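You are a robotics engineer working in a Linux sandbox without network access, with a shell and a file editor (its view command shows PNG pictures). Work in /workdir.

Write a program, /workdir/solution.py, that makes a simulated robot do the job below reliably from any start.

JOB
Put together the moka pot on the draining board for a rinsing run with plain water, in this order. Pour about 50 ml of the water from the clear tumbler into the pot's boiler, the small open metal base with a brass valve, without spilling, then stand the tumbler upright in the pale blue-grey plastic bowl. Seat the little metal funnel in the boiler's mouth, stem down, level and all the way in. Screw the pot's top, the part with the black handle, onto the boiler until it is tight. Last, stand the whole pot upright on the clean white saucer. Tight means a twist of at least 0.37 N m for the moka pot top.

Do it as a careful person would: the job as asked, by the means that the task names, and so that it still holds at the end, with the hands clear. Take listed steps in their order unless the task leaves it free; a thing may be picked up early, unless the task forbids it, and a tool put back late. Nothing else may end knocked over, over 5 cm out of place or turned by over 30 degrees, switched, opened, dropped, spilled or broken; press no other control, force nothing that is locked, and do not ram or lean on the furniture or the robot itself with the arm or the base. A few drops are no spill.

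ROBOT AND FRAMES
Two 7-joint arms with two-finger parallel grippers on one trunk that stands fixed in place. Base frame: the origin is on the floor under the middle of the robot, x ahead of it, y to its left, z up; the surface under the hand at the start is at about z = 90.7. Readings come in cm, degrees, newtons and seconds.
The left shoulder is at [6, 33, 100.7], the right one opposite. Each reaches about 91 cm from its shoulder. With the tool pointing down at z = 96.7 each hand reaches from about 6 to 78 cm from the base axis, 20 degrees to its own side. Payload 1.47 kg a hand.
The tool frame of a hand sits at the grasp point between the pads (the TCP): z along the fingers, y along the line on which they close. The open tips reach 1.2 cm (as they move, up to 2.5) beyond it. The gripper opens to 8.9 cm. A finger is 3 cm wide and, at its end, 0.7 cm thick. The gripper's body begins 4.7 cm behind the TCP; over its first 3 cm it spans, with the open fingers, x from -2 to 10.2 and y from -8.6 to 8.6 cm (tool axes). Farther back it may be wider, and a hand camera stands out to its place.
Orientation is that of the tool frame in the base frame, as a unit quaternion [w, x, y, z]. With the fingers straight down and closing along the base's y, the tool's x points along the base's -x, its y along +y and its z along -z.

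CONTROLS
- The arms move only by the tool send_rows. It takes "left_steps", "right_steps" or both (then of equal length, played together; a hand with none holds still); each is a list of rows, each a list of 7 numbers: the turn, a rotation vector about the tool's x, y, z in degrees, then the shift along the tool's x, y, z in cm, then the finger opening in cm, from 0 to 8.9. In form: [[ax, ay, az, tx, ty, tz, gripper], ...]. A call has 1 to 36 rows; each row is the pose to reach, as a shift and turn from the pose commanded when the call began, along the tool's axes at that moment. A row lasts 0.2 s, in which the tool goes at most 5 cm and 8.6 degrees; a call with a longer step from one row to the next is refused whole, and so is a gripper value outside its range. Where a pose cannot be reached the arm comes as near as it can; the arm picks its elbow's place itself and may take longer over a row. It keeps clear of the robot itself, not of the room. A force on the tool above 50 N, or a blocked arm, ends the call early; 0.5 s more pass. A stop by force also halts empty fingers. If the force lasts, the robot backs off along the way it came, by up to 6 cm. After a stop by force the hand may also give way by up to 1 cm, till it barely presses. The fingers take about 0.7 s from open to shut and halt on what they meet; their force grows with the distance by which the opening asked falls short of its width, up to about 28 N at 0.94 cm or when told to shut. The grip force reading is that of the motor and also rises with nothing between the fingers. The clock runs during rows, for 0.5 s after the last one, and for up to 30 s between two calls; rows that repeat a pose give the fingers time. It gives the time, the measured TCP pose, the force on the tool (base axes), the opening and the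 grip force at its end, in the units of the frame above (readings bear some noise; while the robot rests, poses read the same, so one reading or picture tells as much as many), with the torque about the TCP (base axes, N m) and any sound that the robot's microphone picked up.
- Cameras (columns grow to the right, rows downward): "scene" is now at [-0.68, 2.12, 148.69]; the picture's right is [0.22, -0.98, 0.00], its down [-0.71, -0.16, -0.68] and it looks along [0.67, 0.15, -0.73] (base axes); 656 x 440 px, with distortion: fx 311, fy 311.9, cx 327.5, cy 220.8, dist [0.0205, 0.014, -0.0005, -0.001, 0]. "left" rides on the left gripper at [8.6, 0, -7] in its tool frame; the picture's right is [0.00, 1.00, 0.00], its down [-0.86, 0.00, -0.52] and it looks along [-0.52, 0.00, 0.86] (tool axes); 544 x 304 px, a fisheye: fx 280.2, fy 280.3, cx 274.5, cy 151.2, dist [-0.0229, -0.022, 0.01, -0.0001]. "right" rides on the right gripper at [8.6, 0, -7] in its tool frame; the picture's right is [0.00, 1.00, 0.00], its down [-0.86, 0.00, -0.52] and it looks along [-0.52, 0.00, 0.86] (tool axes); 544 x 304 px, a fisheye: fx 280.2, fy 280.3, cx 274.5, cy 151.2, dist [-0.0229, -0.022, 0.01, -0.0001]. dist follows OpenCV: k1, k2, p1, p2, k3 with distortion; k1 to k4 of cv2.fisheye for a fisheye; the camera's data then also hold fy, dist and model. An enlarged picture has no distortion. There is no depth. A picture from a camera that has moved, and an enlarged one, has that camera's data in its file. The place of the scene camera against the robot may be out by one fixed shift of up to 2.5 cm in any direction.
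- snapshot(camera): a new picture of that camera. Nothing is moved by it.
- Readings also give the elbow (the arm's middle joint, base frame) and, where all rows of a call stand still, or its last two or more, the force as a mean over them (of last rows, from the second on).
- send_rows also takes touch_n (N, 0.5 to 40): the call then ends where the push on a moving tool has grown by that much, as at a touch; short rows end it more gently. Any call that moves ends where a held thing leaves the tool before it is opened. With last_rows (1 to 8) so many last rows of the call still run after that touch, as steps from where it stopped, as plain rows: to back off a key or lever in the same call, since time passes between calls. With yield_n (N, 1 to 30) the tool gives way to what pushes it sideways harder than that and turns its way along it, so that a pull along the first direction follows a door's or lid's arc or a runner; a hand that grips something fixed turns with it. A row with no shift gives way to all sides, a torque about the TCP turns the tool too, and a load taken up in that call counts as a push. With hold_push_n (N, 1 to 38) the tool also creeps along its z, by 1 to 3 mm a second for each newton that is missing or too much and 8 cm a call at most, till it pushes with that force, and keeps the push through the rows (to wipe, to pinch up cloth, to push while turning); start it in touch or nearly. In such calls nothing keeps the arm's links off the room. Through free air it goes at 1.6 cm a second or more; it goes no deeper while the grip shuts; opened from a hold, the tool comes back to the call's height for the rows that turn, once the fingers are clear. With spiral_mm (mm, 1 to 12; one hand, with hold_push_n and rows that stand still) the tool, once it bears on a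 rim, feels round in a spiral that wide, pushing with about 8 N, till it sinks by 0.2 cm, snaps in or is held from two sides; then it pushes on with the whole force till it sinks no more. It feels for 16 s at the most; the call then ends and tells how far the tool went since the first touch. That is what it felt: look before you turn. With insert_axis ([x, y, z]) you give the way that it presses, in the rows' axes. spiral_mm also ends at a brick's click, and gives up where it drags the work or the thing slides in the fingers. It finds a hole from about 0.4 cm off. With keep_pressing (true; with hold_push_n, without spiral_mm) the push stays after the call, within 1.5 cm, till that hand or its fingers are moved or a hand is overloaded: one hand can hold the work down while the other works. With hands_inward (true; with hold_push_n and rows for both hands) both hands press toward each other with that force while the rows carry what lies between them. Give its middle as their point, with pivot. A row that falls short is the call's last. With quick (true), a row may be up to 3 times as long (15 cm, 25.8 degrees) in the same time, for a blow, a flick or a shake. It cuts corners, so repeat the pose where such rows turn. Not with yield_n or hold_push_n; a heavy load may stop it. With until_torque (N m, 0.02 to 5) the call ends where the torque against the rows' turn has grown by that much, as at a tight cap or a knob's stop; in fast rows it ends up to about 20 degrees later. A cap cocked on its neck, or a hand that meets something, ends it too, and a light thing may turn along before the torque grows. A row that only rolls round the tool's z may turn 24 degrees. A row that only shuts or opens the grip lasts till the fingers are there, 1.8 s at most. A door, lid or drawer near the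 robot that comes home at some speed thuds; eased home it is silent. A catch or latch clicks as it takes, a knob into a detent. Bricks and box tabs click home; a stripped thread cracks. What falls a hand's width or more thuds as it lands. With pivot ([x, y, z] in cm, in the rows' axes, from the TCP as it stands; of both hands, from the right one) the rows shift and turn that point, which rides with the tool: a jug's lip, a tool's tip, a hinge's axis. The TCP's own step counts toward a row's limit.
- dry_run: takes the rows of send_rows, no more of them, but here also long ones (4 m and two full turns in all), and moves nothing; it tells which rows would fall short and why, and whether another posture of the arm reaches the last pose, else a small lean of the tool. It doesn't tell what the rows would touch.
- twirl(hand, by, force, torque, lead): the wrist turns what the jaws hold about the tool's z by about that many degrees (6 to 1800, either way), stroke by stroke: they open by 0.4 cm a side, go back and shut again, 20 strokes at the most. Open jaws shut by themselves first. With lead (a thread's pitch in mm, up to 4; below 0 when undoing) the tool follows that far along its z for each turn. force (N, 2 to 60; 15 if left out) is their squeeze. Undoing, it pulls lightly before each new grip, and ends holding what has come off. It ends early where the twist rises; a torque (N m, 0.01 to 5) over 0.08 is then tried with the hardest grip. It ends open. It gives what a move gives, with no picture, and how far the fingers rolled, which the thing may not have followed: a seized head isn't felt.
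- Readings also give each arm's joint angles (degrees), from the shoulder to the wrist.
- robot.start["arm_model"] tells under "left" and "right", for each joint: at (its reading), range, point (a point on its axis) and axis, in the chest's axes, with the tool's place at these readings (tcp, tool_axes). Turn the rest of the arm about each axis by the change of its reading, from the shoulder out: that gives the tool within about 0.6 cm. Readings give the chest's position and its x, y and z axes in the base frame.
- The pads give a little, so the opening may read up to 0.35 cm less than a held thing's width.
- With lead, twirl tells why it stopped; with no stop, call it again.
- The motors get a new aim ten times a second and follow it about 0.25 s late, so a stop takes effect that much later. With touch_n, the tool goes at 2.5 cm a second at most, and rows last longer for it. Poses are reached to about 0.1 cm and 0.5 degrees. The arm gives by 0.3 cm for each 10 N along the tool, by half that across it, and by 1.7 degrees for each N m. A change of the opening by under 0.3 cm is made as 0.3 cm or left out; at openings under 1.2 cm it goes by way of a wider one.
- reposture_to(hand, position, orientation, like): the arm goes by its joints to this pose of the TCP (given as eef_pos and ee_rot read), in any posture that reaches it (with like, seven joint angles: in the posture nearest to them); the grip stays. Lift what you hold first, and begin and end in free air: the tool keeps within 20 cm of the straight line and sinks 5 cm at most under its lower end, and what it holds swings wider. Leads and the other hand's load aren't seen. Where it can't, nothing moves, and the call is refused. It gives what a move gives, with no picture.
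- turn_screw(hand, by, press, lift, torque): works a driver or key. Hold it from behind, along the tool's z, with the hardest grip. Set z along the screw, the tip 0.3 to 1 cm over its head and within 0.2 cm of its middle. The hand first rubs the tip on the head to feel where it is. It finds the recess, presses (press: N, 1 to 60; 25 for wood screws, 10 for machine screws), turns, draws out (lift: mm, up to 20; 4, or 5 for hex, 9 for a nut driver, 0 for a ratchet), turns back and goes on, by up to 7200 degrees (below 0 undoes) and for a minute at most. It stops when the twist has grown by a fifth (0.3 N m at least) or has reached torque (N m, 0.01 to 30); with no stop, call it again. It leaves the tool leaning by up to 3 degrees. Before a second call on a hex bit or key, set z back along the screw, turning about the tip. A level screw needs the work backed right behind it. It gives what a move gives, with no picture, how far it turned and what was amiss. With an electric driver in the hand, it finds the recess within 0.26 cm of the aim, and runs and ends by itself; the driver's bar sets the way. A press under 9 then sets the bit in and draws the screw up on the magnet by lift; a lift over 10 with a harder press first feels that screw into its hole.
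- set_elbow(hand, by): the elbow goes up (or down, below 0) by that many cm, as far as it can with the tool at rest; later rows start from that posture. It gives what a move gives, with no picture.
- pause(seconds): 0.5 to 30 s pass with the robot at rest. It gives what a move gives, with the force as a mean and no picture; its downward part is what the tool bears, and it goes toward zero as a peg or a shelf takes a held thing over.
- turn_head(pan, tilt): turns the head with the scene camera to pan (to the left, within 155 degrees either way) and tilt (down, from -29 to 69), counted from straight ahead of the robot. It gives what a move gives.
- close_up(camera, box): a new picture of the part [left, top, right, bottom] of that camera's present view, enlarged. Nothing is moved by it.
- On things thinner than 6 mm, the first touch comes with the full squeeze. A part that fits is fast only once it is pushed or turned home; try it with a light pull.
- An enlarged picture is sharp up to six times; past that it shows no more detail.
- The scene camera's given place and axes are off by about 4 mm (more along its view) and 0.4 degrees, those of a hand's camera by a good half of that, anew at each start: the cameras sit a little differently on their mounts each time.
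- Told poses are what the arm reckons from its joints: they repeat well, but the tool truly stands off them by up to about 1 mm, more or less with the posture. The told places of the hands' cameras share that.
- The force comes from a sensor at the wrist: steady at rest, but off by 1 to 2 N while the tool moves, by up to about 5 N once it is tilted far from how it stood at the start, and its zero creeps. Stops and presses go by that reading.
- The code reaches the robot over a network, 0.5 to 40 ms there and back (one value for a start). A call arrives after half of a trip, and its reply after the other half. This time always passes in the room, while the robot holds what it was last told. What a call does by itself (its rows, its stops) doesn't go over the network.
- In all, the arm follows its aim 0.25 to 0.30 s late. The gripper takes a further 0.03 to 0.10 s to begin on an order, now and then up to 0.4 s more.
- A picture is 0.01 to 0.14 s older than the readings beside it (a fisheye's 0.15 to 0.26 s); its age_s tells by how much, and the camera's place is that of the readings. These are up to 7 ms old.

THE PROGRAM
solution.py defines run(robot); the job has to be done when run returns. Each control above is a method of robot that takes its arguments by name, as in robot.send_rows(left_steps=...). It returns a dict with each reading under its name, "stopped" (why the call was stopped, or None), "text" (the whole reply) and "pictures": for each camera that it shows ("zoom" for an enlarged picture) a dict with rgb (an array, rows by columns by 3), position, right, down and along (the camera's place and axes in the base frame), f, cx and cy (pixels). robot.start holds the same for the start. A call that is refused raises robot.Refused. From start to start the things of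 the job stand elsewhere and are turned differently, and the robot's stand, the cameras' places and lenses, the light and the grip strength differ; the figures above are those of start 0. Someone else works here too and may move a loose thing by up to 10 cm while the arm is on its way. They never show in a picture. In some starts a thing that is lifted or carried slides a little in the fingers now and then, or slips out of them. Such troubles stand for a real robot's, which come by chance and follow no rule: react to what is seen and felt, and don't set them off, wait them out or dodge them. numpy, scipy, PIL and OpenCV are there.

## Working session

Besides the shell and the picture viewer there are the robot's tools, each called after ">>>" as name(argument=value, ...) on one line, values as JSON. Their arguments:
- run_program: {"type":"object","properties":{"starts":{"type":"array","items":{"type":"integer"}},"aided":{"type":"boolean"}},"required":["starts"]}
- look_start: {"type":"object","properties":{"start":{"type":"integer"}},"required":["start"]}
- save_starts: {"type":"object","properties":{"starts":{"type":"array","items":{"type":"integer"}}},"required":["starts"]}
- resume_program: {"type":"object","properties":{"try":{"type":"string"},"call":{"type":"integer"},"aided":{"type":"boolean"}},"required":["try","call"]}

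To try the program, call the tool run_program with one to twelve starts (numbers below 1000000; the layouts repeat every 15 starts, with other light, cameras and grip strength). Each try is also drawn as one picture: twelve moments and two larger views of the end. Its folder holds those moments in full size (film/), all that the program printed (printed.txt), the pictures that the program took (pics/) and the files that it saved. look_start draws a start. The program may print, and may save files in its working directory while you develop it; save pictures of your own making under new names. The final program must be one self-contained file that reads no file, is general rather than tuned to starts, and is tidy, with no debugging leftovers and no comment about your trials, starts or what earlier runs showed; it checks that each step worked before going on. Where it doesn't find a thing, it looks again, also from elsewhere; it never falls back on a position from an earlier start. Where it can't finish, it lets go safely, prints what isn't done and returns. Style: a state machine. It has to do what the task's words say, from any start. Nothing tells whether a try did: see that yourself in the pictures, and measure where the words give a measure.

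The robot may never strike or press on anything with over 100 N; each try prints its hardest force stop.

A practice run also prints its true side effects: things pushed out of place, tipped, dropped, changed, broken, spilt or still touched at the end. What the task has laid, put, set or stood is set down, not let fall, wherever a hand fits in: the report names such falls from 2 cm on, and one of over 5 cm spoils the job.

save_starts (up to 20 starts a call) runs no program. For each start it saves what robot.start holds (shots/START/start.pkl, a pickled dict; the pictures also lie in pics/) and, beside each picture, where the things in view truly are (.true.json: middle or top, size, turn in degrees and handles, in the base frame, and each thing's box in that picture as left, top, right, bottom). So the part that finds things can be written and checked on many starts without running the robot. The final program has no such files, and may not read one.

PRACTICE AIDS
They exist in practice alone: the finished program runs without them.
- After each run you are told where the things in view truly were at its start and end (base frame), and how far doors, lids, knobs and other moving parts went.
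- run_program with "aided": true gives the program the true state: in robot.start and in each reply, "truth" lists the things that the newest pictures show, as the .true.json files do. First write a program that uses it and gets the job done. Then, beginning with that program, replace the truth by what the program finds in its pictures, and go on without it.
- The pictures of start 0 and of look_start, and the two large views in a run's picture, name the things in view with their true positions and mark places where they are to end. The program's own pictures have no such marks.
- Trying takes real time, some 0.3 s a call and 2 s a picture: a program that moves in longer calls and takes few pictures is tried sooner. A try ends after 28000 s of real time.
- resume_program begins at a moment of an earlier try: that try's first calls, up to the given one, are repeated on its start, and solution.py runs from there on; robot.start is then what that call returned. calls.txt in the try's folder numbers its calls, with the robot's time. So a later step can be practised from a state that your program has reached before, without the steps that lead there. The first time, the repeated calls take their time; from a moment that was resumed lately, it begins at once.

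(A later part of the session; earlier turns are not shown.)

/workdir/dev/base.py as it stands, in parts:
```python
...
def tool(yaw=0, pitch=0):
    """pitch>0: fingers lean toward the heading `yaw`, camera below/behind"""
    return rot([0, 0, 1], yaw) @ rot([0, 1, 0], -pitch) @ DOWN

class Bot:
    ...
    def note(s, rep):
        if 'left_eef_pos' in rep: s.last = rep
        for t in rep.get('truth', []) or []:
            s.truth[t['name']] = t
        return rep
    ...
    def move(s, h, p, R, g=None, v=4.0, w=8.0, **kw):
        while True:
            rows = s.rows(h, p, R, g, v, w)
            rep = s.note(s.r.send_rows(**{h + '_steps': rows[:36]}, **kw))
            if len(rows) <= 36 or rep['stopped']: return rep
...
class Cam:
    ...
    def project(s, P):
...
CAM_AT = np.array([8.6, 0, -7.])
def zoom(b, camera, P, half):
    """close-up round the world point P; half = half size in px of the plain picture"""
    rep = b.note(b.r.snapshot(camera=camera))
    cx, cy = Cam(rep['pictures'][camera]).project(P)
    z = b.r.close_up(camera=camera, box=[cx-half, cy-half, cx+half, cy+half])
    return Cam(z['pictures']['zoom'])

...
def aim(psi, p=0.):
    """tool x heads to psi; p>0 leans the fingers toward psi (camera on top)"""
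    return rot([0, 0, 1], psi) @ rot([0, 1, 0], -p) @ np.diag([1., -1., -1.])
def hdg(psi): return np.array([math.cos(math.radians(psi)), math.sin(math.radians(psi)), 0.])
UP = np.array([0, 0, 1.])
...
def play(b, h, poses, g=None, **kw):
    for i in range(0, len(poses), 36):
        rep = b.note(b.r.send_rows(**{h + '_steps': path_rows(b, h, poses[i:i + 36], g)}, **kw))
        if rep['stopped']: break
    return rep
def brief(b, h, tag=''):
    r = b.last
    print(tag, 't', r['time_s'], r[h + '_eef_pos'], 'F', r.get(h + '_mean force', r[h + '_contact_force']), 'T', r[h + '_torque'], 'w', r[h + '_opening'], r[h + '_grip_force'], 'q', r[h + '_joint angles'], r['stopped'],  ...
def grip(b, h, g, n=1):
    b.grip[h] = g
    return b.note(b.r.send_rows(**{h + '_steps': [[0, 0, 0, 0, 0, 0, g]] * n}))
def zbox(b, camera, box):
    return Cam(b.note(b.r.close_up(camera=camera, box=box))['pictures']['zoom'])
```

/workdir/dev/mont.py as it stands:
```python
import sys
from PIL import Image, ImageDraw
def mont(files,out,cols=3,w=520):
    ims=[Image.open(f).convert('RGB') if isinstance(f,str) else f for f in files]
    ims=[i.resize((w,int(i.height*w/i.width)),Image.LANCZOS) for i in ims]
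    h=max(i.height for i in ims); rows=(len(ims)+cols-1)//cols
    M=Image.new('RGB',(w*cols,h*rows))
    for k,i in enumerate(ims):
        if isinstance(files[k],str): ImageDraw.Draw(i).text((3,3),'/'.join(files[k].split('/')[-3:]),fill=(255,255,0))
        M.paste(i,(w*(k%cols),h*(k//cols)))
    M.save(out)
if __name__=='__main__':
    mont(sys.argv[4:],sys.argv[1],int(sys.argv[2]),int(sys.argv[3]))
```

>>> run_program(starts=[0], aided=true)

```text
start 0: the program ran to its end; ended at 112 s after 83 calls; force stops 0; side effects: spilled 13 ml or g; something was spilt; picture: runs/008_start0/film.png
truly, at the start (base frame, cm): tumbler middle [54.1, 30.7, 95.0], turned -146.0 degrees; moka pot boiler middle [42.8, 10.3, 93.3], turned 144.0 degrees; moka pot funnel middle [65.7, -11.3, 93.2], turned -2.0 degrees; moka boiler top [42.8, 10.2, 90.9], turned 144.0 degrees; saucer middle [45.9, -13.5, 91.7], turned -151.0 degrees; moka pot lid middle [61.0, 3.1, 98.3], turned to -0.0 degrees (shut 0.0, open 110.0); moka pot top middle [61.0, 1.8, 94.0], turned -90.0 degrees
truly, at the end (base frame, cm): tumbler middle [54.1, 30.7, 95.0], turned -146.0 degrees; moka pot boiler middle [42.8, 10.3, 93.3], turned 144.0 degrees; moka pot funnel middle [65.7, -11.3, 93.2], turned -2.0 degrees; moka boiler top [42.8, 10.2, 90.9], turned 144.0 degrees; saucer middle [45.9, -13.5, 91.7], turned -151.0 degrees; moka pot lid middle [61.0, 3.1, 98.3], turned to -0.0 degrees (shut 0.0, open 110.0); moka pot top middle [61.0, 1.8, 94.0], turned -90.0 degrees; dishwasher programme dial middle [29.7, -13.7, 72.9], turned to 0.0 degrees (shut 0.0, open 180.0); dishwasher start key middle [30.4, 13.7, 73.5], slid to -0.0 (shut 0.0, open 0.2); small plastic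 bowl middle [70.3, 24.6, 94.2], turned 112.0 degrees; thirteenth curtain ring middle [28.2, 38.8, 83.7], slid to -0.0 (shut 0.0, open 55.2); dishwasher power key middle [30.4, 25.8, 72.9], slid to -0.0 (shut 0.0, open 0.2); worn scouring pad middle [62.2, -48.5, 92.6]; twelfth curtain ring middle [28.2, 43.9, 83.7], slid to 0.0 (shut 0.0, open 50.9); mesh basket middle [80.0, -10.9, 98.3], turned -90.0 degrees
truly, parts that move: moka pot lid turns from 0 (shut) to 110 (open) degrees: -0 at the start, -0 to -0 on the way, -0 at the end; dishwasher programme dial turns from 0 (shut) to 180 (open) degrees: 0 at the start, 0 to 0 on the way, 0 at the end; thirteenth curtain ring slides from 0 (shut) to 552 (open) mm: -0 at the start, -0 to -0 on the way, -0 at the end; twelfth curtain ring slides from 0 (shut) to 509 (open) mm: 0 at the start, 0 to 0 on the way, 0 at the end; eleventh curtain ring slides from 0 (shut) to 471 (open) mm: -0 at the start, -0 to -0 on the way, -0 at the end; tenth curtain ring slides from 0 (shut) to 397 (open) mm: -0 at the start, -0 to -0 on the way, -0 at the end; ninth curtain ring slides from 0 (shut) to 348 (open) mm: 0 at the start, 0 to 0 on the way, 0 at the end; dishwasher power key slides from 0 (shut) to 2 (open) mm: -0 at the start, -0 to -0 on the way, -0 at the end
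0)]
th 55 t 52.4 [42.89, 18.44, 99.32] F [-0.24, -0.01, -3.25] T [0.05, -0.05, 0.01] w 7.48 27.5 q [26.6, -16.2, -6.8, 129.6, 2.9, 65.1, -71.2] None []
[('tumbler', [42.9, 16.9, 98.8], 55), ('moka pot boiler', [42.8, 10.3, 93.3], 0)]
th 58 t 56.7 [42.76, 18.45, 99.58] F [-0.45, 0.07, -3.51] T [0.03, -0.07, 0.0] w 7.48 27.5 q [26.5, -16.1, -5.3, 128.9, 0.2, 66.2, -68.7] None []
[('tumbler', [42.7, 16.9, 99.0], 58), ('moka pot boiler', [42.8, 10.3, 93.3], 0)]
th 61 t 61.0 [42.85, 18.32, 99.9] F [-0.29, 0.27, -3.58] T [-0.01, -0.06, -0.01] w 7.48 27.7 q [26.6, -14.8, -4.1, 126.9, -1.8, 68.4, -66.7] None []
[('tumbler', [42.8, 16.9, 99.2], 60), ('moka pot boiler', [42.8, 10.3, 93.3], 0)]
th 64 t 65.4 [42.77, 18.26, 100.07] F [-0.36, 0.08, -3.41] T [0.01, -0.06, 0.0] w 7.48 27.7 q [26.7, -14.0, -2.5, 125.7, -4.8, 70.1, -64.1] None []
[('tumbler', [42.7, 16.8, 99.3], 64), ('moka pot boiler', [42.8, 10.3, 93.3], 0)]
th 67 t 69.7 [42.83, 18.12, 100.43] F [-0.7, 0.23, -3.38] T [-0.01, -0.12, -0.02] w 7.48 27.8 q [26.9, -13.3, -1.3, 124.5, -6.8, 71.4, -62.2] None []
[('tumbler', [42.8, 16.7, 99.6], 66), ('moka pot boiler', [42.8, 10.3, 93.3], 0)]
th 70 t 74.0 [42.77, 17.97, 100.67] F [-0.59, 0.19, -3.06] T [-0.01, -0.09, -0.02] w 7.48 27.6 q [27.2, -11.6, 0.1, 122.2, -9.2, 74.4, -60.0] None []
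[('tumbler', [42.8, 16.6, 99.7], 70), ('moka pot boiler', [42.8, 10.3, 93.3], 0)]
th 73 t 78.3 [42.82, 17.81, 101.0] F [-0.52, 0.05, -2.94] T [-0.02, -0.09, -0.03] w 7.48 27.9 q [27.5, -10.3, 1.5, 120.5, -11.9, 76.5, -57.5] None []
[('tumbler', [42.8, 16.5, 100.0], 73), ('moka pot boiler', [42.8, 10.3, 93.3], 0)]
back t 89.5 [42.84, 16.21, 103.55] F [-0.51, 0.1, -2.71] T [0.08, -0.05, 0.04] w 7.48 27.3 q [34.5, -20.2, -35.0, 138.3, 53.4, 68.7, -114.3] None []
lifted t 94.5 [53.5, 31.8, 105.85] F [-0.49, 0.08, -3.35] T [0.01, -0.03, 0.04] w 7.48 27.5 q [25.8, -14.4, -43.3, 129.9, 58.9, 60.9, -108.4] None []
 t 96.4 [53.41, 31.84, 95.01] F [-0.7, -0.1, -3.2] T [0.0, -0.06, 0.08] w 7.48 27.6 q [26.4, 0.1, -47.1, 134.5, 72.7, 63.4, -127.9] None []
touch t 98.3 [53.45, 31.82, 94.05] F [-0.5, 0.3, -2.9] T [0.01, -0.02, 0.03] w 7.48 27.8 q [26.1, 1.9, -47.0, 134.6, 74.2, 64.2, -129.5] stopped in row 7 (left hand): the force on the tool changed by as much as was asked; the commanded pose now lies on the row's line, as far along as the tool got []
 t 101.2 [49.94, 37.9, 93.99] F [-0.4, 0.2, -0.4] T [-0.05, -0.07, 0.01] w 8.88 0.1 q [19.7, 1.2, -51.9, 135.2, 67.8, 71.3, -133.2] None []
```

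```bash
cd /workdir; grep -E " t [0-9]|^\[\(|sound" runs/008_start0/printed.txt | cut -c1-200 | head -16; python3 dev/mont.py /tmp/a.png 4 400 $(ls runs/008_start0/pics/*_left.png | sort | tail -n +2);  python3 dev/mont.py /tmp/b.png 3 520 $(ls runs/008_start0/pics/*_zoom.png)
```

```text
 t 13.9 [49.94, 37.82, 108.05] F [-0.1, 0.0, 0.1] T [0.0, -0.01, 0.02] w 8.88 0.1 q [19.3, -18.3, -46.4, 128.1, 51.1, 69.4, -107.2] None []
 t 16.2 [49.88, 37.91, 93.93] F [-0.5, -0.5, 0.2] T [0.05, -0.02, 0.08] w 8.88 0.1 q [21.3, 0.7, -53.3, 135.5, 67.4, 70.5, -132.6] None []
at grasp t 20.6 [53.41, 31.81, 94.0] F [-0.7, 0.9, -0.4] T [-0.06, -0.05, 0.04] w 8.88 0.0 q [26.2, 1.5, -47.0, 135.1, 74.8, 63.5, -130.0] None []
zero t 23.1 [53.4, 31.79, 94.01] F [-0.79, 0.72, -0.8] T [-0.05, -0.06, 0.06] w 8.88 0.1 q [26.2, 1.5, -47.0, 135.1, 74.9, 63.6, -130.1] None []
gripped t 24.7 [53.42, 31.81, 94.05] F [-0.69, 0.41, 0.12] T [0.06, -0.1, 0.07] w 7.48 27.7 q [26.1, 1.8, -47.0, 134.9, 74.7, 64.1, -129.6] None []
lifted t 29.3 [53.47, 31.75, 105.95] F [-0.61, 0.04, -3.83] T [0.01, -0.03, 0.04] w 7.48 27.4 q [26.8, -14.9, -43.7, 129.9, 58.1, 60.3, -108.1] None []
over t 31.9 [42.74, 16.16, 103.53] F [-0.2, -0.1, -3.4] T [0.09, -0.03, 0.02] w 7.48 27.9 q [33.9, -20.0, -34.4, 138.3, 53.5, 69.1, -114.0] None []
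over t 34.4 [42.75, 16.17, 103.52] F [-0.1, 0.05, -3.41] T [0.06, -0.01, 0.0] w 7.48 27.4 q [33.9, -20.1, -34.5, 138.3, 53.5, 69.1, -114.0] None []
tilt t 39.5 [42.8, 18.63, 98.59] F [-0.2, 0.0, -3.3] T [0.04, -0.04, 0.0] w 7.48 27.8 q [26.9, -18.6, -11.3, 134.1, 11.1, 60.5, -79.2] None []
th 49 t 43.8 [42.81, 18.53, 98.82] F [0.07, -0.35, -3.45] T [0.08, 0.02, -0.01] w 7.48 28.3 q [26.8, -17.9, -9.8, 132.7, 8.4, 61.9, -76.4] None []
[('tumbler', [42.8, 16.9, 98.4], 49), ('moka pot boiler', [42.8, 10.3, 93.3], 0)]
th 52 t 48.1 [42.75, 18.6, 99.04] F [-0.5, -0.2, -3.5] T [0.06, -0.09, 0.01] w 7.48 27.7 q [26.6, -17.5, -8.5, 131.6, 5.9, 63.2, -74.1] None []
[('tumbler', [42.7, 17.0, 98.6], 51), ('moka pot boiler', [42.8, 10.3, 93.3], 0)]
th 55 t 52.4 [42.89, 18.44, 99.32] F [-0.24, -0.01, -3.25] T [0.05, -0.05, 0.01] w 7.48 27.5 q [26.6, -16.2, -6.8, 129.6, 2.9, 65.1, -71.2] None []
[('tumbler', [42.9, 16.9, 98.8], 55), ('moka pot boiler', [42.8, 10.3, 93.3], 0)]
th 58 t 56.7 [42.76, 18.45, 99.58] F [-0.45, 0.07, -3.51] T [0.03, -0.07, 0.0] w 7.48 27.5 q [26.5, -16.1, -5.3, 128.9, 0.2, 66.2, -68.7] None []
```

View /tmp/a.png

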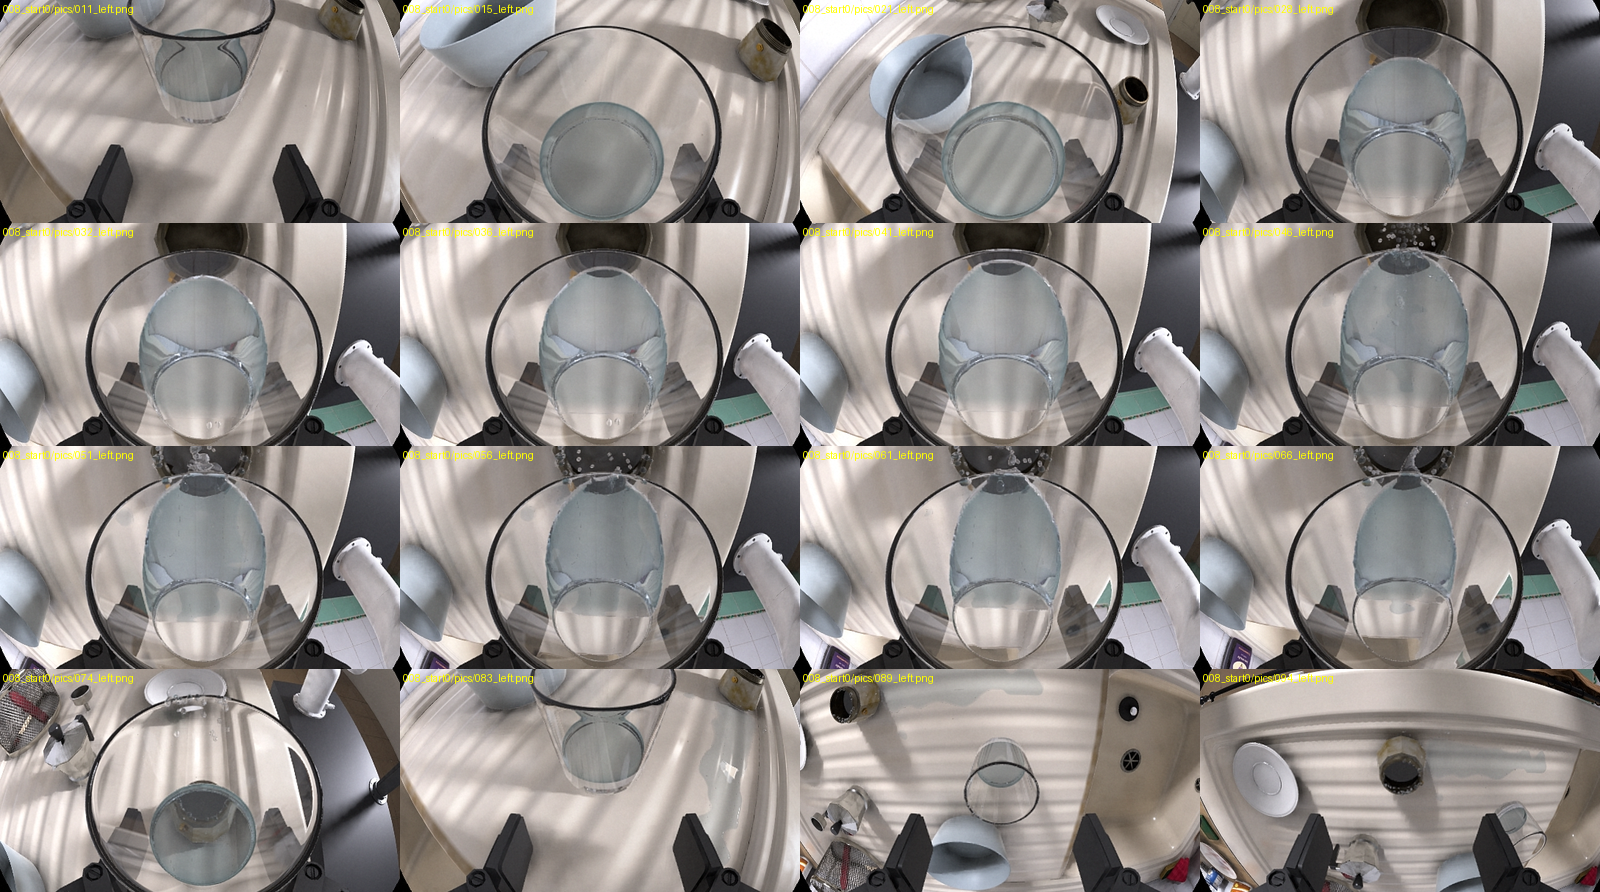

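View /tmp/b.png

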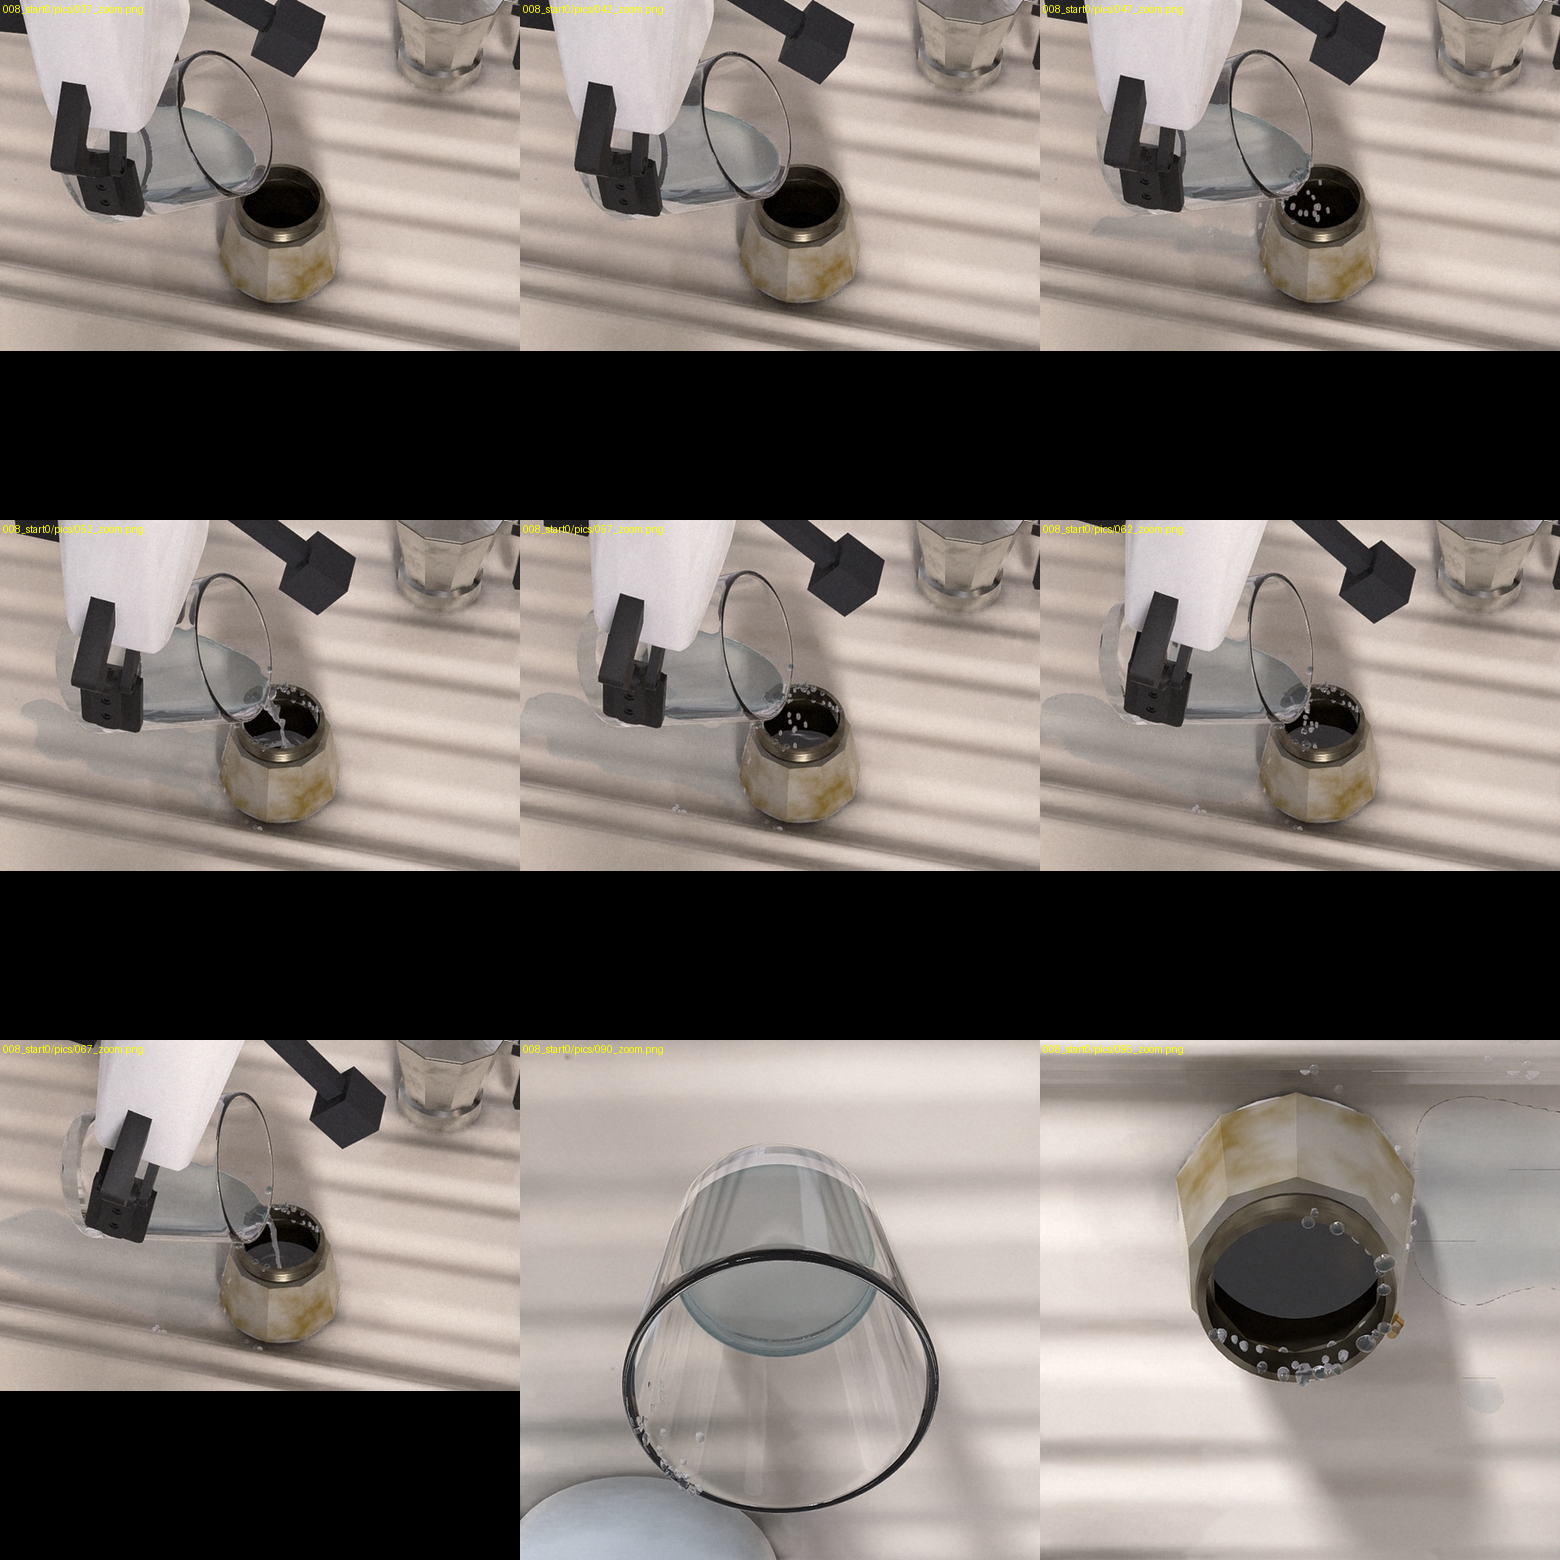

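```bash
cd /workdir && cat > dev/e6.py <<'EOF'
def run(robot):
    b = Bot(robot)
    T = dict(b.truth)
    b.move('right', [30, -30, 122], tool(0))
    tu = np.array(T['tumbler']['centre']); bo = np.array(T['moka pot boiler']['centre'])
    foot = T['tumbler']['foot_top_z'][0]; bo[2] = 96.02; bo[1] = 10.25
    P = 60; H0 = 3.6; U0 = -1.3
    gpsi = 300
    g = np.array([tu[0], tu[1], foot + H0]) + hdg(gpsi) * U0
    b.move('left', g + [0, 0, 22], aim(270, 0))
    R = aim(gpsi, P)
    pre = g - hdg(gpsi) * 7
    b.move('left', pre + [0, 0, 14], R)
    b.move('left', pre, R, v=2)
    b.move('left', g, R, v=1, touch_n=4)
    grip(b, 'left', 0, 3)
    b.move('left', g + [0, 0, 12], R, v=1.5)
    b.note(robot.pause(seconds=2)); brief(b, 'left', 'lifted')
    Ro = tool(55, 52); cp = bo - hdg(55) * 25; cp[2] = 98.5; po = cp - Ro @ CAM_AT
    b.move('right', po + [0, 0, 10], Ro); b.move('right', po, Ro)
    lip_t = aim(0, P).T @ np.array([3.96 - U0, 0, 9.2 - H0])
    def pose(th, h, psi=320, off=0.):
        R = aim(psi, P - th)
        return bo + hdg(psi) * off + UP * h - R @ lip_t, R
    b.move('left', *pose(0, 13, 270), v=2, w=5)
    b.move('left', *pose(40, 10, 270), v=2, w=3)
    b.move('left', *pose(40, 10), v=2, w=3)
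    b.move('left', *pose(45, 4), v=1, w=3); brief(b, 'left', 'ready')
    pour(b, pose, bo)
def pour(b, pose, bo):
    robot = b.r
    def hh(th): return 0.5 + 2.5 / math.tan(math.radians(th + 3))
    play(b, 'left', [pose(t, hh(t)) for t in np.arange(46, 57.1, 1)]); brief(b, 'left', 'tilt')
    cam = Cam(robot.snapshot(camera='right')['pictures']['right']); cx, cy = cam.project(bo)
    box = [cx - 60, cy - 60, cx + 60, cy + 60]
    zbox(b, 'right', box)
    play(b, 'left', [pose(t, hh(t)) for t in np.arange(58, 63.1, 1)]); brief(b, 'left', 'tilt')
    for i in range(6):
        zbox(b, 'right', box); time.sleep(.3)
    play(b, 'left', [pose(t, hh(t)) for t in np.arange(65, 71.1, 2)]); brief(b, 'left', 'tilt')
    for i in range(5):
        zbox(b, 'right', box); time.sleep(.3)
    play(b, 'left', [pose(t, hh(t)) for t in np.arange(67, 45, -4)]); brief(b, 'left', 'tilt')
EOF
cat dev/base.py dev/e6.py > solution.py
```

```text
(no output)
```

>>> run_program(starts=[0], aided=true)

```text
start 0: the program ran to its end; ended at 49 s after 31 calls; force stops 0; side effects: water glass tipped; water glass is still touched; picture: runs/009_start0/film.png
truly, at the start (base frame, cm): tumbler middle [54.1, 30.7, 95.0], turned -146.0 degrees; moka pot boiler middle [42.8, 10.3, 93.3], turned 144.0 degrees; moka pot funnel middle [65.7, -11.3, 93.2], turned -2.0 degrees; moka boiler top [42.8, 10.2, 90.9], turned 144.0 degrees; saucer middle [45.9, -13.5, 91.7], turned -151.0 degrees; moka pot lid middle [61.0, 3.1, 98.3], turned to -0.0 degrees (shut 0.0, open 110.0); moka pot top middle [61.0, 1.8, 94.0], turned -90.0 degrees
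truly, at the end (base frame, cm): tumbler middle [38.2, 14.2, 98.3], turned -127.0 degrees; moka pot boiler middle [42.8, 10.3, 93.3], turned 144.0 degrees; moka pot funnel middle [65.7, -11.3, 93.2], turned -2.0 degrees; moka boiler top [42.8, 10.2, 90.9], turned 144.0 degrees; saucer middle [45.9, -13.5, 91.7], turned -151.0 degrees; dishwasher start key middle [30.4, 13.7, 73.5], slid to -0.0 (shut 0.0, open 0.2); moka pot lid middle [61.0, 3.1, 98.3], turned to -0.0 degrees (shut 0.0, open 110.0); moka pot top middle [61.0, 1.8, 94.0], turned -90.0 degrees; dishwasher power key middle [30.4, 25.8, 72.9], slid to -0.0 (shut 0.0, open 0.2); thirteenth curtain ring middle [28.2, 38.8, 83.7], slid to -0.0 (shut 0.0, open 55.2); dishwasher programme dial middle [29.7, -13.7, 72.9], turned to 0.0 degrees (shut 0.0, open 180.0); twelfth curtain ring middle [28.2, 43.9, 83.7], slid to 0.0 (shut 0.0, open 50.9); small plastic bowl middle [70.3, 24.6, 94.2], turned 112.0 degrees; eleventh curtain ring middle [28.2, 48.5, 83.7], slid to -0.0 (shut 0.0, open 47.1); tenth curtain ring middle [28.2, 56.7, 83.8], slid to -0.0 (shut 0.0, open 39.7)
truly, parts that move: moka pot lid turns from 0 (shut) to 110 (open) degrees: -0 at the start, -0 to -0 on the way, -0 at the end; thirteenth curtain ring slides from 0 (shut) to 552 (open) mm: -0 at the start, -0 to -0 on the way, -0 at the end; twelfth curtain ring slides from 0 (shut) to 509 (open) mm: 0 at the start, 0 to 0 on the way, 0 at the end; eleventh curtain ring slides from 0 (shut) to 471 (open) mm: -0 at the start, -0 to -0 on the way, -0 at the end; tenth curtain ring slides from 0 (shut) to 397 (open) mm: -0 at the start, -0 to -0 on the way, -0 at the end; ninth curtain ring slides from 0 (shut) to 348 (open) mm: 0 at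 the start, 0 to 0 on the way, 0 at the end; dishwasher power key slides from 0 (shut) to 2 (open) mm: -0 at the start, -0 to -0 on the way, -0 at the end; eighth curtain ring slides from 0 (shut) to 295 (open) mm: -0 at the start, -0 to -0 on the way, -0 at the end
lifted t 21.4 [53.51, 31.81, 106.0] F [-0.22, -0.03, -3.94] T [-0.01, -0.03, 0.03] w 7.48 27.7 q [27.3, -14.8, -44.3, 129.6, 58.0, 60.5, -107.9] None []
ready t 37.5 [36.97, 15.13, 99.81] F [-0.6, 0.2, -3.6] T [0.0, -0.07, 0.01] w 7.48 27.5 q [16.0, -35.8, 10.8, 147.6, 12.6, 53.4, -20.7] None []
tilt t 40.4 [37.0, 15.14, 99.36] F [-0.5, -0.1, -4.0] T [0.03, -0.06, 0.0] w 7.48 27.8 q [13.9, -25.8, 13.6, 137.2, 7.4, 65.4, -16.7] None []
tilt t 42.2 [37.18, 15.0, 99.75] F [-0.3, 0.0, -3.4] T [0.02, -0.04, 0.0] w 7.48 27.6 q [13.2, -20.6, 15.0, 131.1, 4.9, 72.0, -14.5] None []
tilt t 45.5 [37.43, 14.7, 100.45] F [-0.4, -0.1, -3.1] T [0.03, -0.07, -0.02] w 7.48 27.6 q [12.8, -13.4, 16.7, 122.6, 1.8, 80.9, -11.7] None []
tilt t 48.8 [36.92, 15.24, 98.56] F [-0.5, -0.2, -3.1] T [0.06, -0.03, 0.02] w 7.48 27.3 q [15.7, -33.6, 11.5, 147.3, 11.5, 53.7, -19.9] None []
```

```bash
cd /workdir; cat runs/009_start0/calls.txt | tr '\n' ';'; python3 dev/mont.py /tmp/b.png 4 400 $(ls runs/009_start0/pics/*_zoom.png)
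```

```text
1 2.6 s send_rows;2 6.3 s send_rows;3 9.4 s send_rows;4 11.6 s send_rows;5 15.0 s send_rows;6 16.6 s send_rows;7 18.9 s send_rows;8 21.4 s pause;9 24.8 s send_rows;10 25.9 s send_rows;11 28.5 s send_rows;12 31.8 s send_rows;13 35.8 s send_rows;14 37.5 s send_rows;15 40.4 s send_rows;16 40.5 s snapshot;17 40.5 s close_up;18 42.2 s send_rows;19 42.2 s close_up;20 42.5 s close_up;21 42.9 s close_up;22 43.2 s close_up;23 43.5 s close_up;24 43.8 s close_up;25 45.5 s send_rows;26 45.5 s close_up;27 45.8 s close_up;28 46.1 s close_up;29 46.4 s close_up;30 46.7 s close_up;31 48.8 s send_rows;
```

View /tmp/b.png

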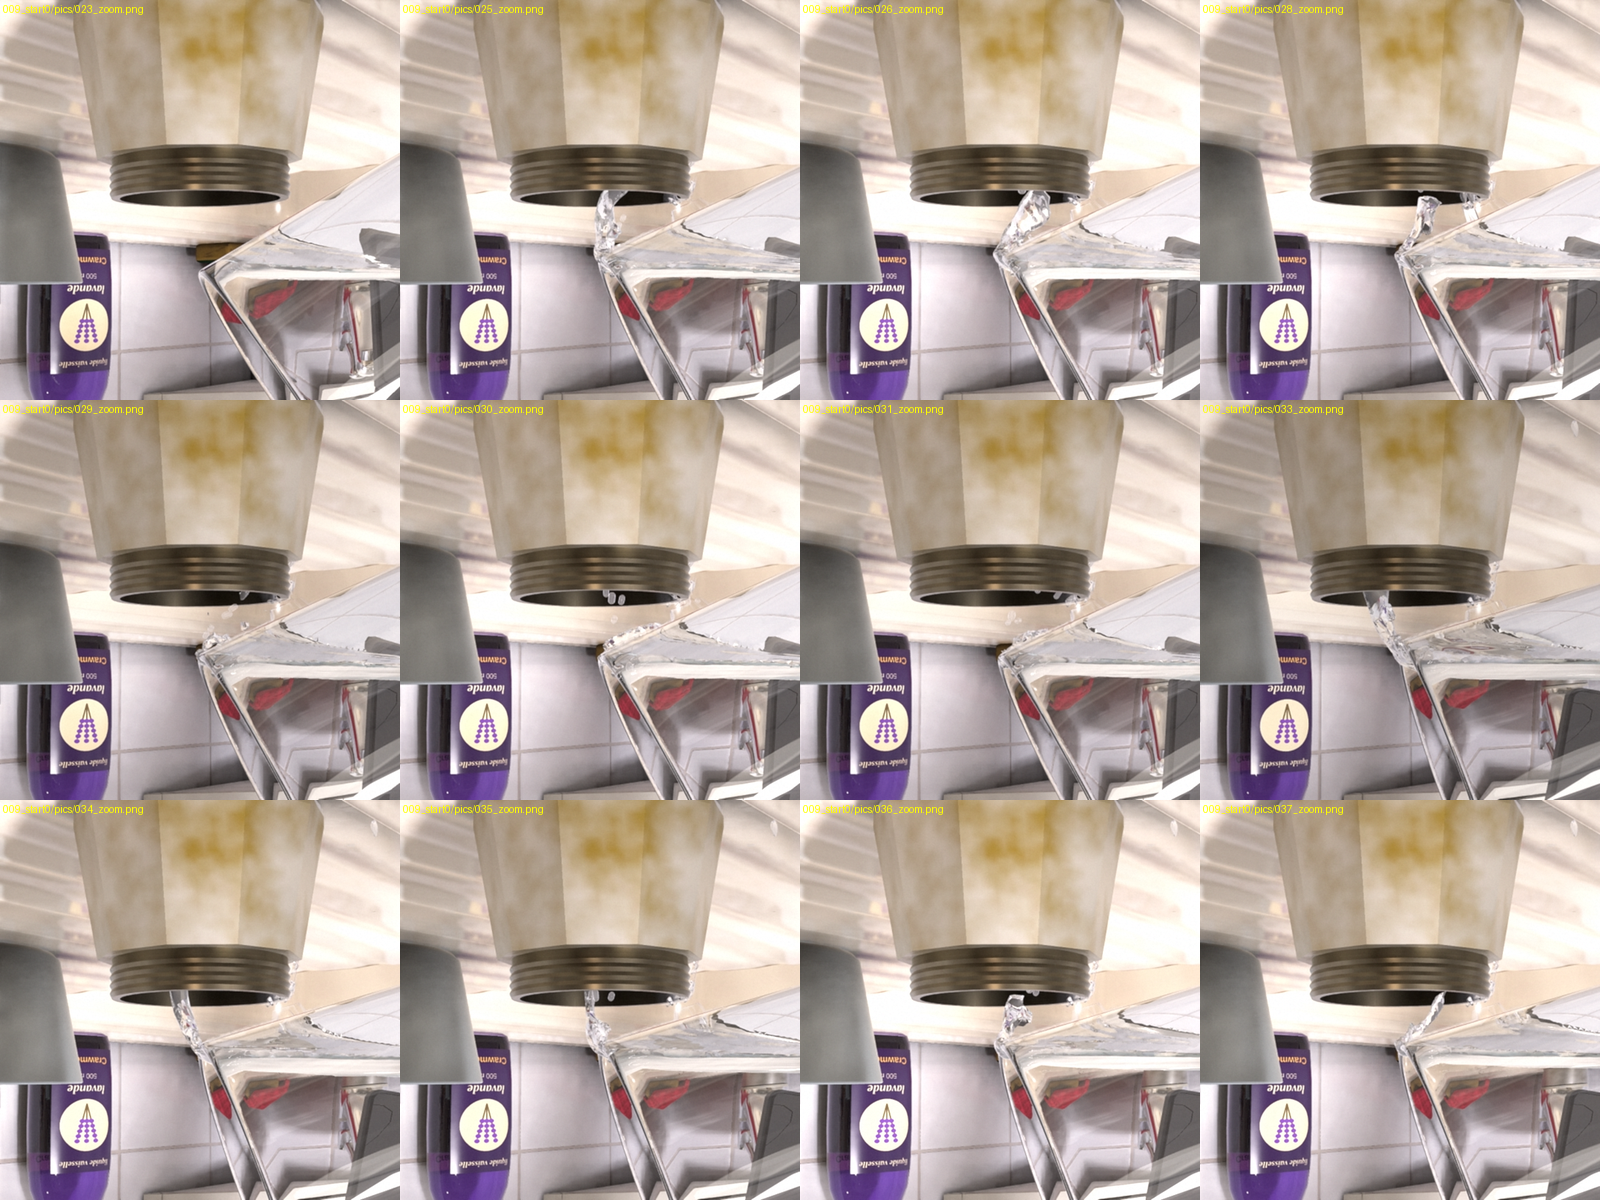

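```bash
cd /workdir && cat > dev/e7.py <<'EOF'
def tr(b, cam='scene', names=('moka pot boiler', 'moka pot top', 'moka pot funnel', 'moka pot lid')):
    rep = b.note(b.r.snapshot(camera=cam))
    print('   ', [(t['name'][9:], t['centre'], t.get('yaw'), t.get('tilt'), t.get('foot_top_z', t.get('now'))) for t in rep['truth'] if t['name'] in names])
    return rep
def run(robot):
    b = Bot(robot)
    T = dict(b.truth)
    bo = np.array([42.8, 10.25, 96.02])
    Ro = tool(-55, 52); cp = bo - hdg(-55) * 27; cp[2] = 98.5; po = cp - Ro @ CAM_AT
    b.move('left', [35, 40, 120], tool(0))
    Ro = aim(180 - 70 + 360, -52); cp = bo - hdg(-70) * 27; cp[2] = 99.5; po = cp - Ro @ CAM_AT
    b.move('left', [35, 35, 120], aim(300)); b.move('left', [35, 35, 120], aim(400)); b.move('left', [35, 35, 120], aim(470))
    b.move('left', po + [0, 0, 10], Ro); b.move('left', po, Ro); brief(b, 'left')
    cam = Cam(tr(b, 'left')['pictures']['left']); cx, cy = cam.project(bo + [0, 0, 2])
    box = [cx - 85, cy - 85, cx + 85, cy + 85]
    f = np.array([65.7, -11.3, 95.72]); h = 'right'
    R = aim(90)
    b.move(h, f + [0, 0, 12], R, g=6.5)
    b.move(h, f + [0, 0, 2.3 - .5], R, v=1.5); brief(b, h, 'at funnel')
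    robot.snapshot(camera=h)
    grip(b, h, 4.3, 4); brief(b, h, 'gripped')
    b.move(h, f + [0, 0, 12], R, v=2); b.note(robot.pause(seconds=1)); brief(b, h, 'lifted'); tr(b, h)
    R = aim(180)
    b.move(h, bo + [0, 0, 12], R, v=3); brief(b, h); tr(b, h); zbox(b, 'left', box)
    b.move(h, bo + [0, 0, 4.5], R, v=1); brief(b, h); zbox(b, 'left', box)
    b.move(h, bo + [0, 0, 1], R, v=.2, touch_n=2); brief(b, h, 'touch'); zbox(b, 'left', box); tr(b, 'left')
    grip(b, h, 6, 3); zbox(b, 'left', box); tr(b, 'left')
    b.move(h, bo + [0, 0, 8], R, v=2); zoom(b, h, bo, 60); tr(b, h)
    grip(b, h, 3.4, 3)
    b.move(h, bo + [0, 0, 3.2], R, v=2)
    b.move(h, bo + [0, 0, 1], R, v=.2, touch_n=4); brief(b, h, 'press'); zbox(b, 'left', box); tr(b, 'left')
    b.move(h, bo + [0, 0, 12], R, v=2, g=8.9)
    t = np.array([61.0, 3.1, 97.55]); R = aim(90)
    b.move(h, t + [0, 0, 12], R); robot.snapshot(camera=h)
    b.move(h, t + [0, 0, -1.0], R, v=1, touch_n=4); brief(b, h, 'at top'); robot.snapshot(camera=h)
    grip(b, h, 0, 3); brief(b, h, 'gripped')
    b.move(h, t + [0, 0, 10], R, v=2); b.note(robot.pause(seconds=1)); brief(b, h, 'lifted'); tr(b, h)
    R = aim(180)
    b.move(h, bo + [0, 0, 9], R, v=2); brief(b, h); tr(b, 'left'); zbox(b, 'left', box)
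    b.move(h, bo + [0, 0, 4], R, v=.2, touch_n=3); brief(b, h, 'touch'); print(b.last['text']); zbox(b, 'left', box); tr(b, 'left')
    for i in range(11):
        g = b.grip[h]
        rep = b.note(robot.send_rows(right_steps=[[0, 0, 6 * k, 0, 0, 0, g] for k in range(1, 6)], hold_push_n=6, until_torque=.3))
        brief(b, h, 'turn %d' % (30 * i + 30)); tr(b, 'left')
        if i % 3 == 0: zbox(b, 'left', box)
        if rep['stopped']: print(rep['text']); break
    print(rep['text'])
EOF
cat dev/base.py dev/e7.py > solution.py
```

```text
(no output)
```

>>> run_program(starts=[0], aided=true)

```text
start 0: the program ran to its end; ended at 78 s after 75 calls; force stops 0; side effects: moka top is still touched; picture: runs/010_start0/film.png
truly, at the start (base frame, cm): tumbler middle [54.1, 30.7, 95.0], turned -146.0 degrees; moka pot boiler middle [42.8, 10.3, 93.3], turned 144.0 degrees; moka pot funnel middle [65.7, -11.3, 93.2], turned -2.0 degrees; moka boiler top [42.8, 10.2, 90.9], turned 144.0 degrees; saucer middle [45.9, -13.5, 91.7], turned -151.0 degrees; moka pot lid middle [61.0, 3.1, 98.3], turned to -0.0 degrees (shut 0.0, open 110.0); moka pot top middle [61.0, 1.8, 94.0], turned -90.0 degrees
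truly, at the end (base frame, cm): tumbler middle [54.1, 30.7, 95.0], turned -146.0 degrees; moka pot boiler middle [42.9, 10.2, 93.3], turned 23.0 degrees; moka boiler top [42.9, 10.3, 91.0], turned 23.0 degrees; saucer middle [45.9, -13.5, 91.7], turned -151.0 degrees; moka pot lid middle [42.9, 10.2, 103.0], turned to -0.0 degrees (shut 0.0, open 110.0); moka pot top middle [43.9, 10.8, 98.8], turned 30.0 degrees; thirteenth curtain ring middle [28.2, 38.8, 83.7], slid to -0.0 (shut 0.0, open 55.2); twelfth curtain ring middle [28.2, 43.9, 83.7], slid to 0.0 (shut 0.0, open 50.9); dishwasher power key middle [30.4, 25.8, 72.9], slid to -0.0 (shut 0.0, open 0.2); dishwasher start key middle [30.4, 13.7, 73.5], slid to -0.0 (shut 0.0, open 0.2); eleventh curtain ring middle [28.2, 48.5, 83.7], slid to -0.0 (shut 0.0, open 47.1); small plastic bowl middle [70.3, 24.6, 94.2], turned 112.0 degrees; tenth curtain ring middle [28.2, 56.7, 83.8], slid to -0.0 (shut 0.0, open 39.7); dishwasher programme dial middle [29.7, -13.7, 72.9], turned to 0.0 degrees (shut 0.0, open 180.0); ninth curtain ring middle [28.2, 62.4, 83.8], slid to 0.0 (shut 0.0, open 34.8); mesh basket middle [80.0, -10.9, 98.3], turned -90.0 degrees
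truly, parts that move: moka pot lid turns from 0 (shut) to 110 (open) degrees: -0 at the start, -0 to -0 on the way, -0 at the end; thirteenth curtain ring slides from 0 (shut) to 552 (open) mm: -0 at the start, -0 to -0 on the way, -0 at the end; twelfth curtain ring slides from 0 (shut) to 509 (open) mm: 0 at the start, 0 to 0 on the way, 0 at the end; eleventh curtain ring slides from 0 (shut) to 471 (open) mm: -0 at the start, -0 to -0 on the way, -0 at the end; tenth curtain ring slides from 0 (shut) to 397 (open) mm: -0 at the start, -0 to -0 on the way, -0 at the end; ninth curtain ring slides from 0 (shut) to 348 (open) mm: 0 at the start, 0 to 0 on the way, 0 at the end; dishwasher power key slides from 0 (shut) to 2 (open) mm: -0 at the start, -0 to -0 on the way, -0 at the end; dishwasher start key slides from 0 (shut) to 2 (open) mm: -0 at the start, -0 to -0 on the way, -0 at the end
.8, -5.7, 86.8, 1.4, 74.9, 78.3] None []
    [('boiler', [43.0, 10.2, 93.3], 75.0, 0, [90.5, 96.1]), ('funnel', [43.0, 10.2, 93.7], 18.0, 0, [91.2, 96.3]), ('lid', [42.9, 10.2, 103.0], None, None, -0.0), ('top', [41.9, 10.8, 98.8], 150.0, 0, [95.3, 102.3])]
turn 240 t 73.0 [42.94, 10.22, 101.31] F [1.2, -1.7, 5.0] T [-0.29, 0.06, 0.06] w 6.96 28.5 q [56.7, 18.1, -8.7, 86.5, 2.5, 75.3, 107.6] None []
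    [('boiler', [43.0, 10.1, 93.3], 65.0, 0, [90.5, 96.1]), ('funnel', [43.0, 10.2, 93.7], 8.0, 0, [91.1, 96.2]), ('lid', [42.9, 10.2, 103.0], None, None, -0.0), ('top', [42.3, 11.2, 98.8], 120.0, 0, [95.3, 102.3])]
turn 270 t 74.6 [42.83, 10.29, 101.31] F [0.9, -0.8, 4.8] T [-0.1, 0.11, 0.05] w 6.96 27.7 q [59.3, 18.2, -11.6, 86.6, 3.4, 75.2, 137.1] None []
    [('boiler', [42.9, 10.2, 93.3], 49.0, 0, [90.5, 96.1]), ('funnel', [42.8, 10.2, 93.7], -8.0, 0, [91.1, 96.2]), ('lid', [42.8, 10.3, 103.0], None, None, -0.0), ('top', [42.8, 11.4, 98.8], 90.0, 0, [95.3, 102.2])]
turn 300 t 76.2 [42.92, 10.38, 101.27] F [1.6, -0.3, 4.2] T [-0.07, -0.19, 0.04] w 6.96 27.7 q [61.9, 18.6, -14.7, 86.3, 4.3, 75.2, 166.6] None []
    [('boiler', [42.9, 10.3, 93.3], 30.0, 0, [90.5, 96.1]), ('funnel', [42.9, 10.3, 93.7], -27.0, 0, [91.1, 96.2]), ('lid', [42.9, 10.4, 103.0], None, None, -0.0), ('top', [43.5, 11.4, 98.7], 60.0, 0, [95.3, 102.2])]
turn 330 t 77.7 [42.88, 10.26, 101.27] F [1.8, -0.5, 3.1] T [-0.14, -0.1, 0.06] w 6.96 27.6 q [102.0, 38.7, -75.4, 84.9, 37.3, 84.3, 176.6] None []
    [('boiler', [42.9, 10.2, 93.3], 23.0, 0, [90.6, 96.1]), ('funnel', [42.9, 10.3, 93.7], -34.0, 0, [91.2, 96.2]), ('lid', [42.9, 10.2, 103.0], None, None, -0.0), ('top', [43.9, 10.8, 98.8], 30.0, 0, [95.3, 102.2])]
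time_s: 77.7
left_eef_pos: [37.26, 25.31, 102.06]
left_ee_rot: [0.359, 0.516, 0.737, -0.251]
left_contact_force: [-0.8, 0.3, 0.0]
left_torque: [-0.02, -0.09, 0.06]
left_opening: 8.88
left_grip_force: 0.0
left_joint angles: [-18.3, -39.9, -1.1, 154.6, 54.0, 74.2, 70.7]
left_elbow: [-8.11, 28.5, 126.49]
right_eef_pos: [42.88, 10.26, 101.27]
right_ee_rot: [0.006, -0.259, 0.966, 0.0]
right_contact_force: [1.8, -0.5, 3.1]
right_torque: [-0.14, -0.1, 0.06]
right_opening: 6.96
right_grip_force: 27.6
right_joint angles: [102.0, 38.7, -75.4, 84.9, 37.3, 84.3, 176.6]
right_elbow: [6.88, -13.0, 122.7]
right joints allow a turn about the tool's z of: [10.0, -360.0]
chest position: [0.01, 0.0, 100.69]
chest axes: [[1.0, 0.0, 0.0], [0.0, 1.0, 0.0], [0.0, 0.0, 1.0]]
head pan, tilt: [12.6, 47.1]
```

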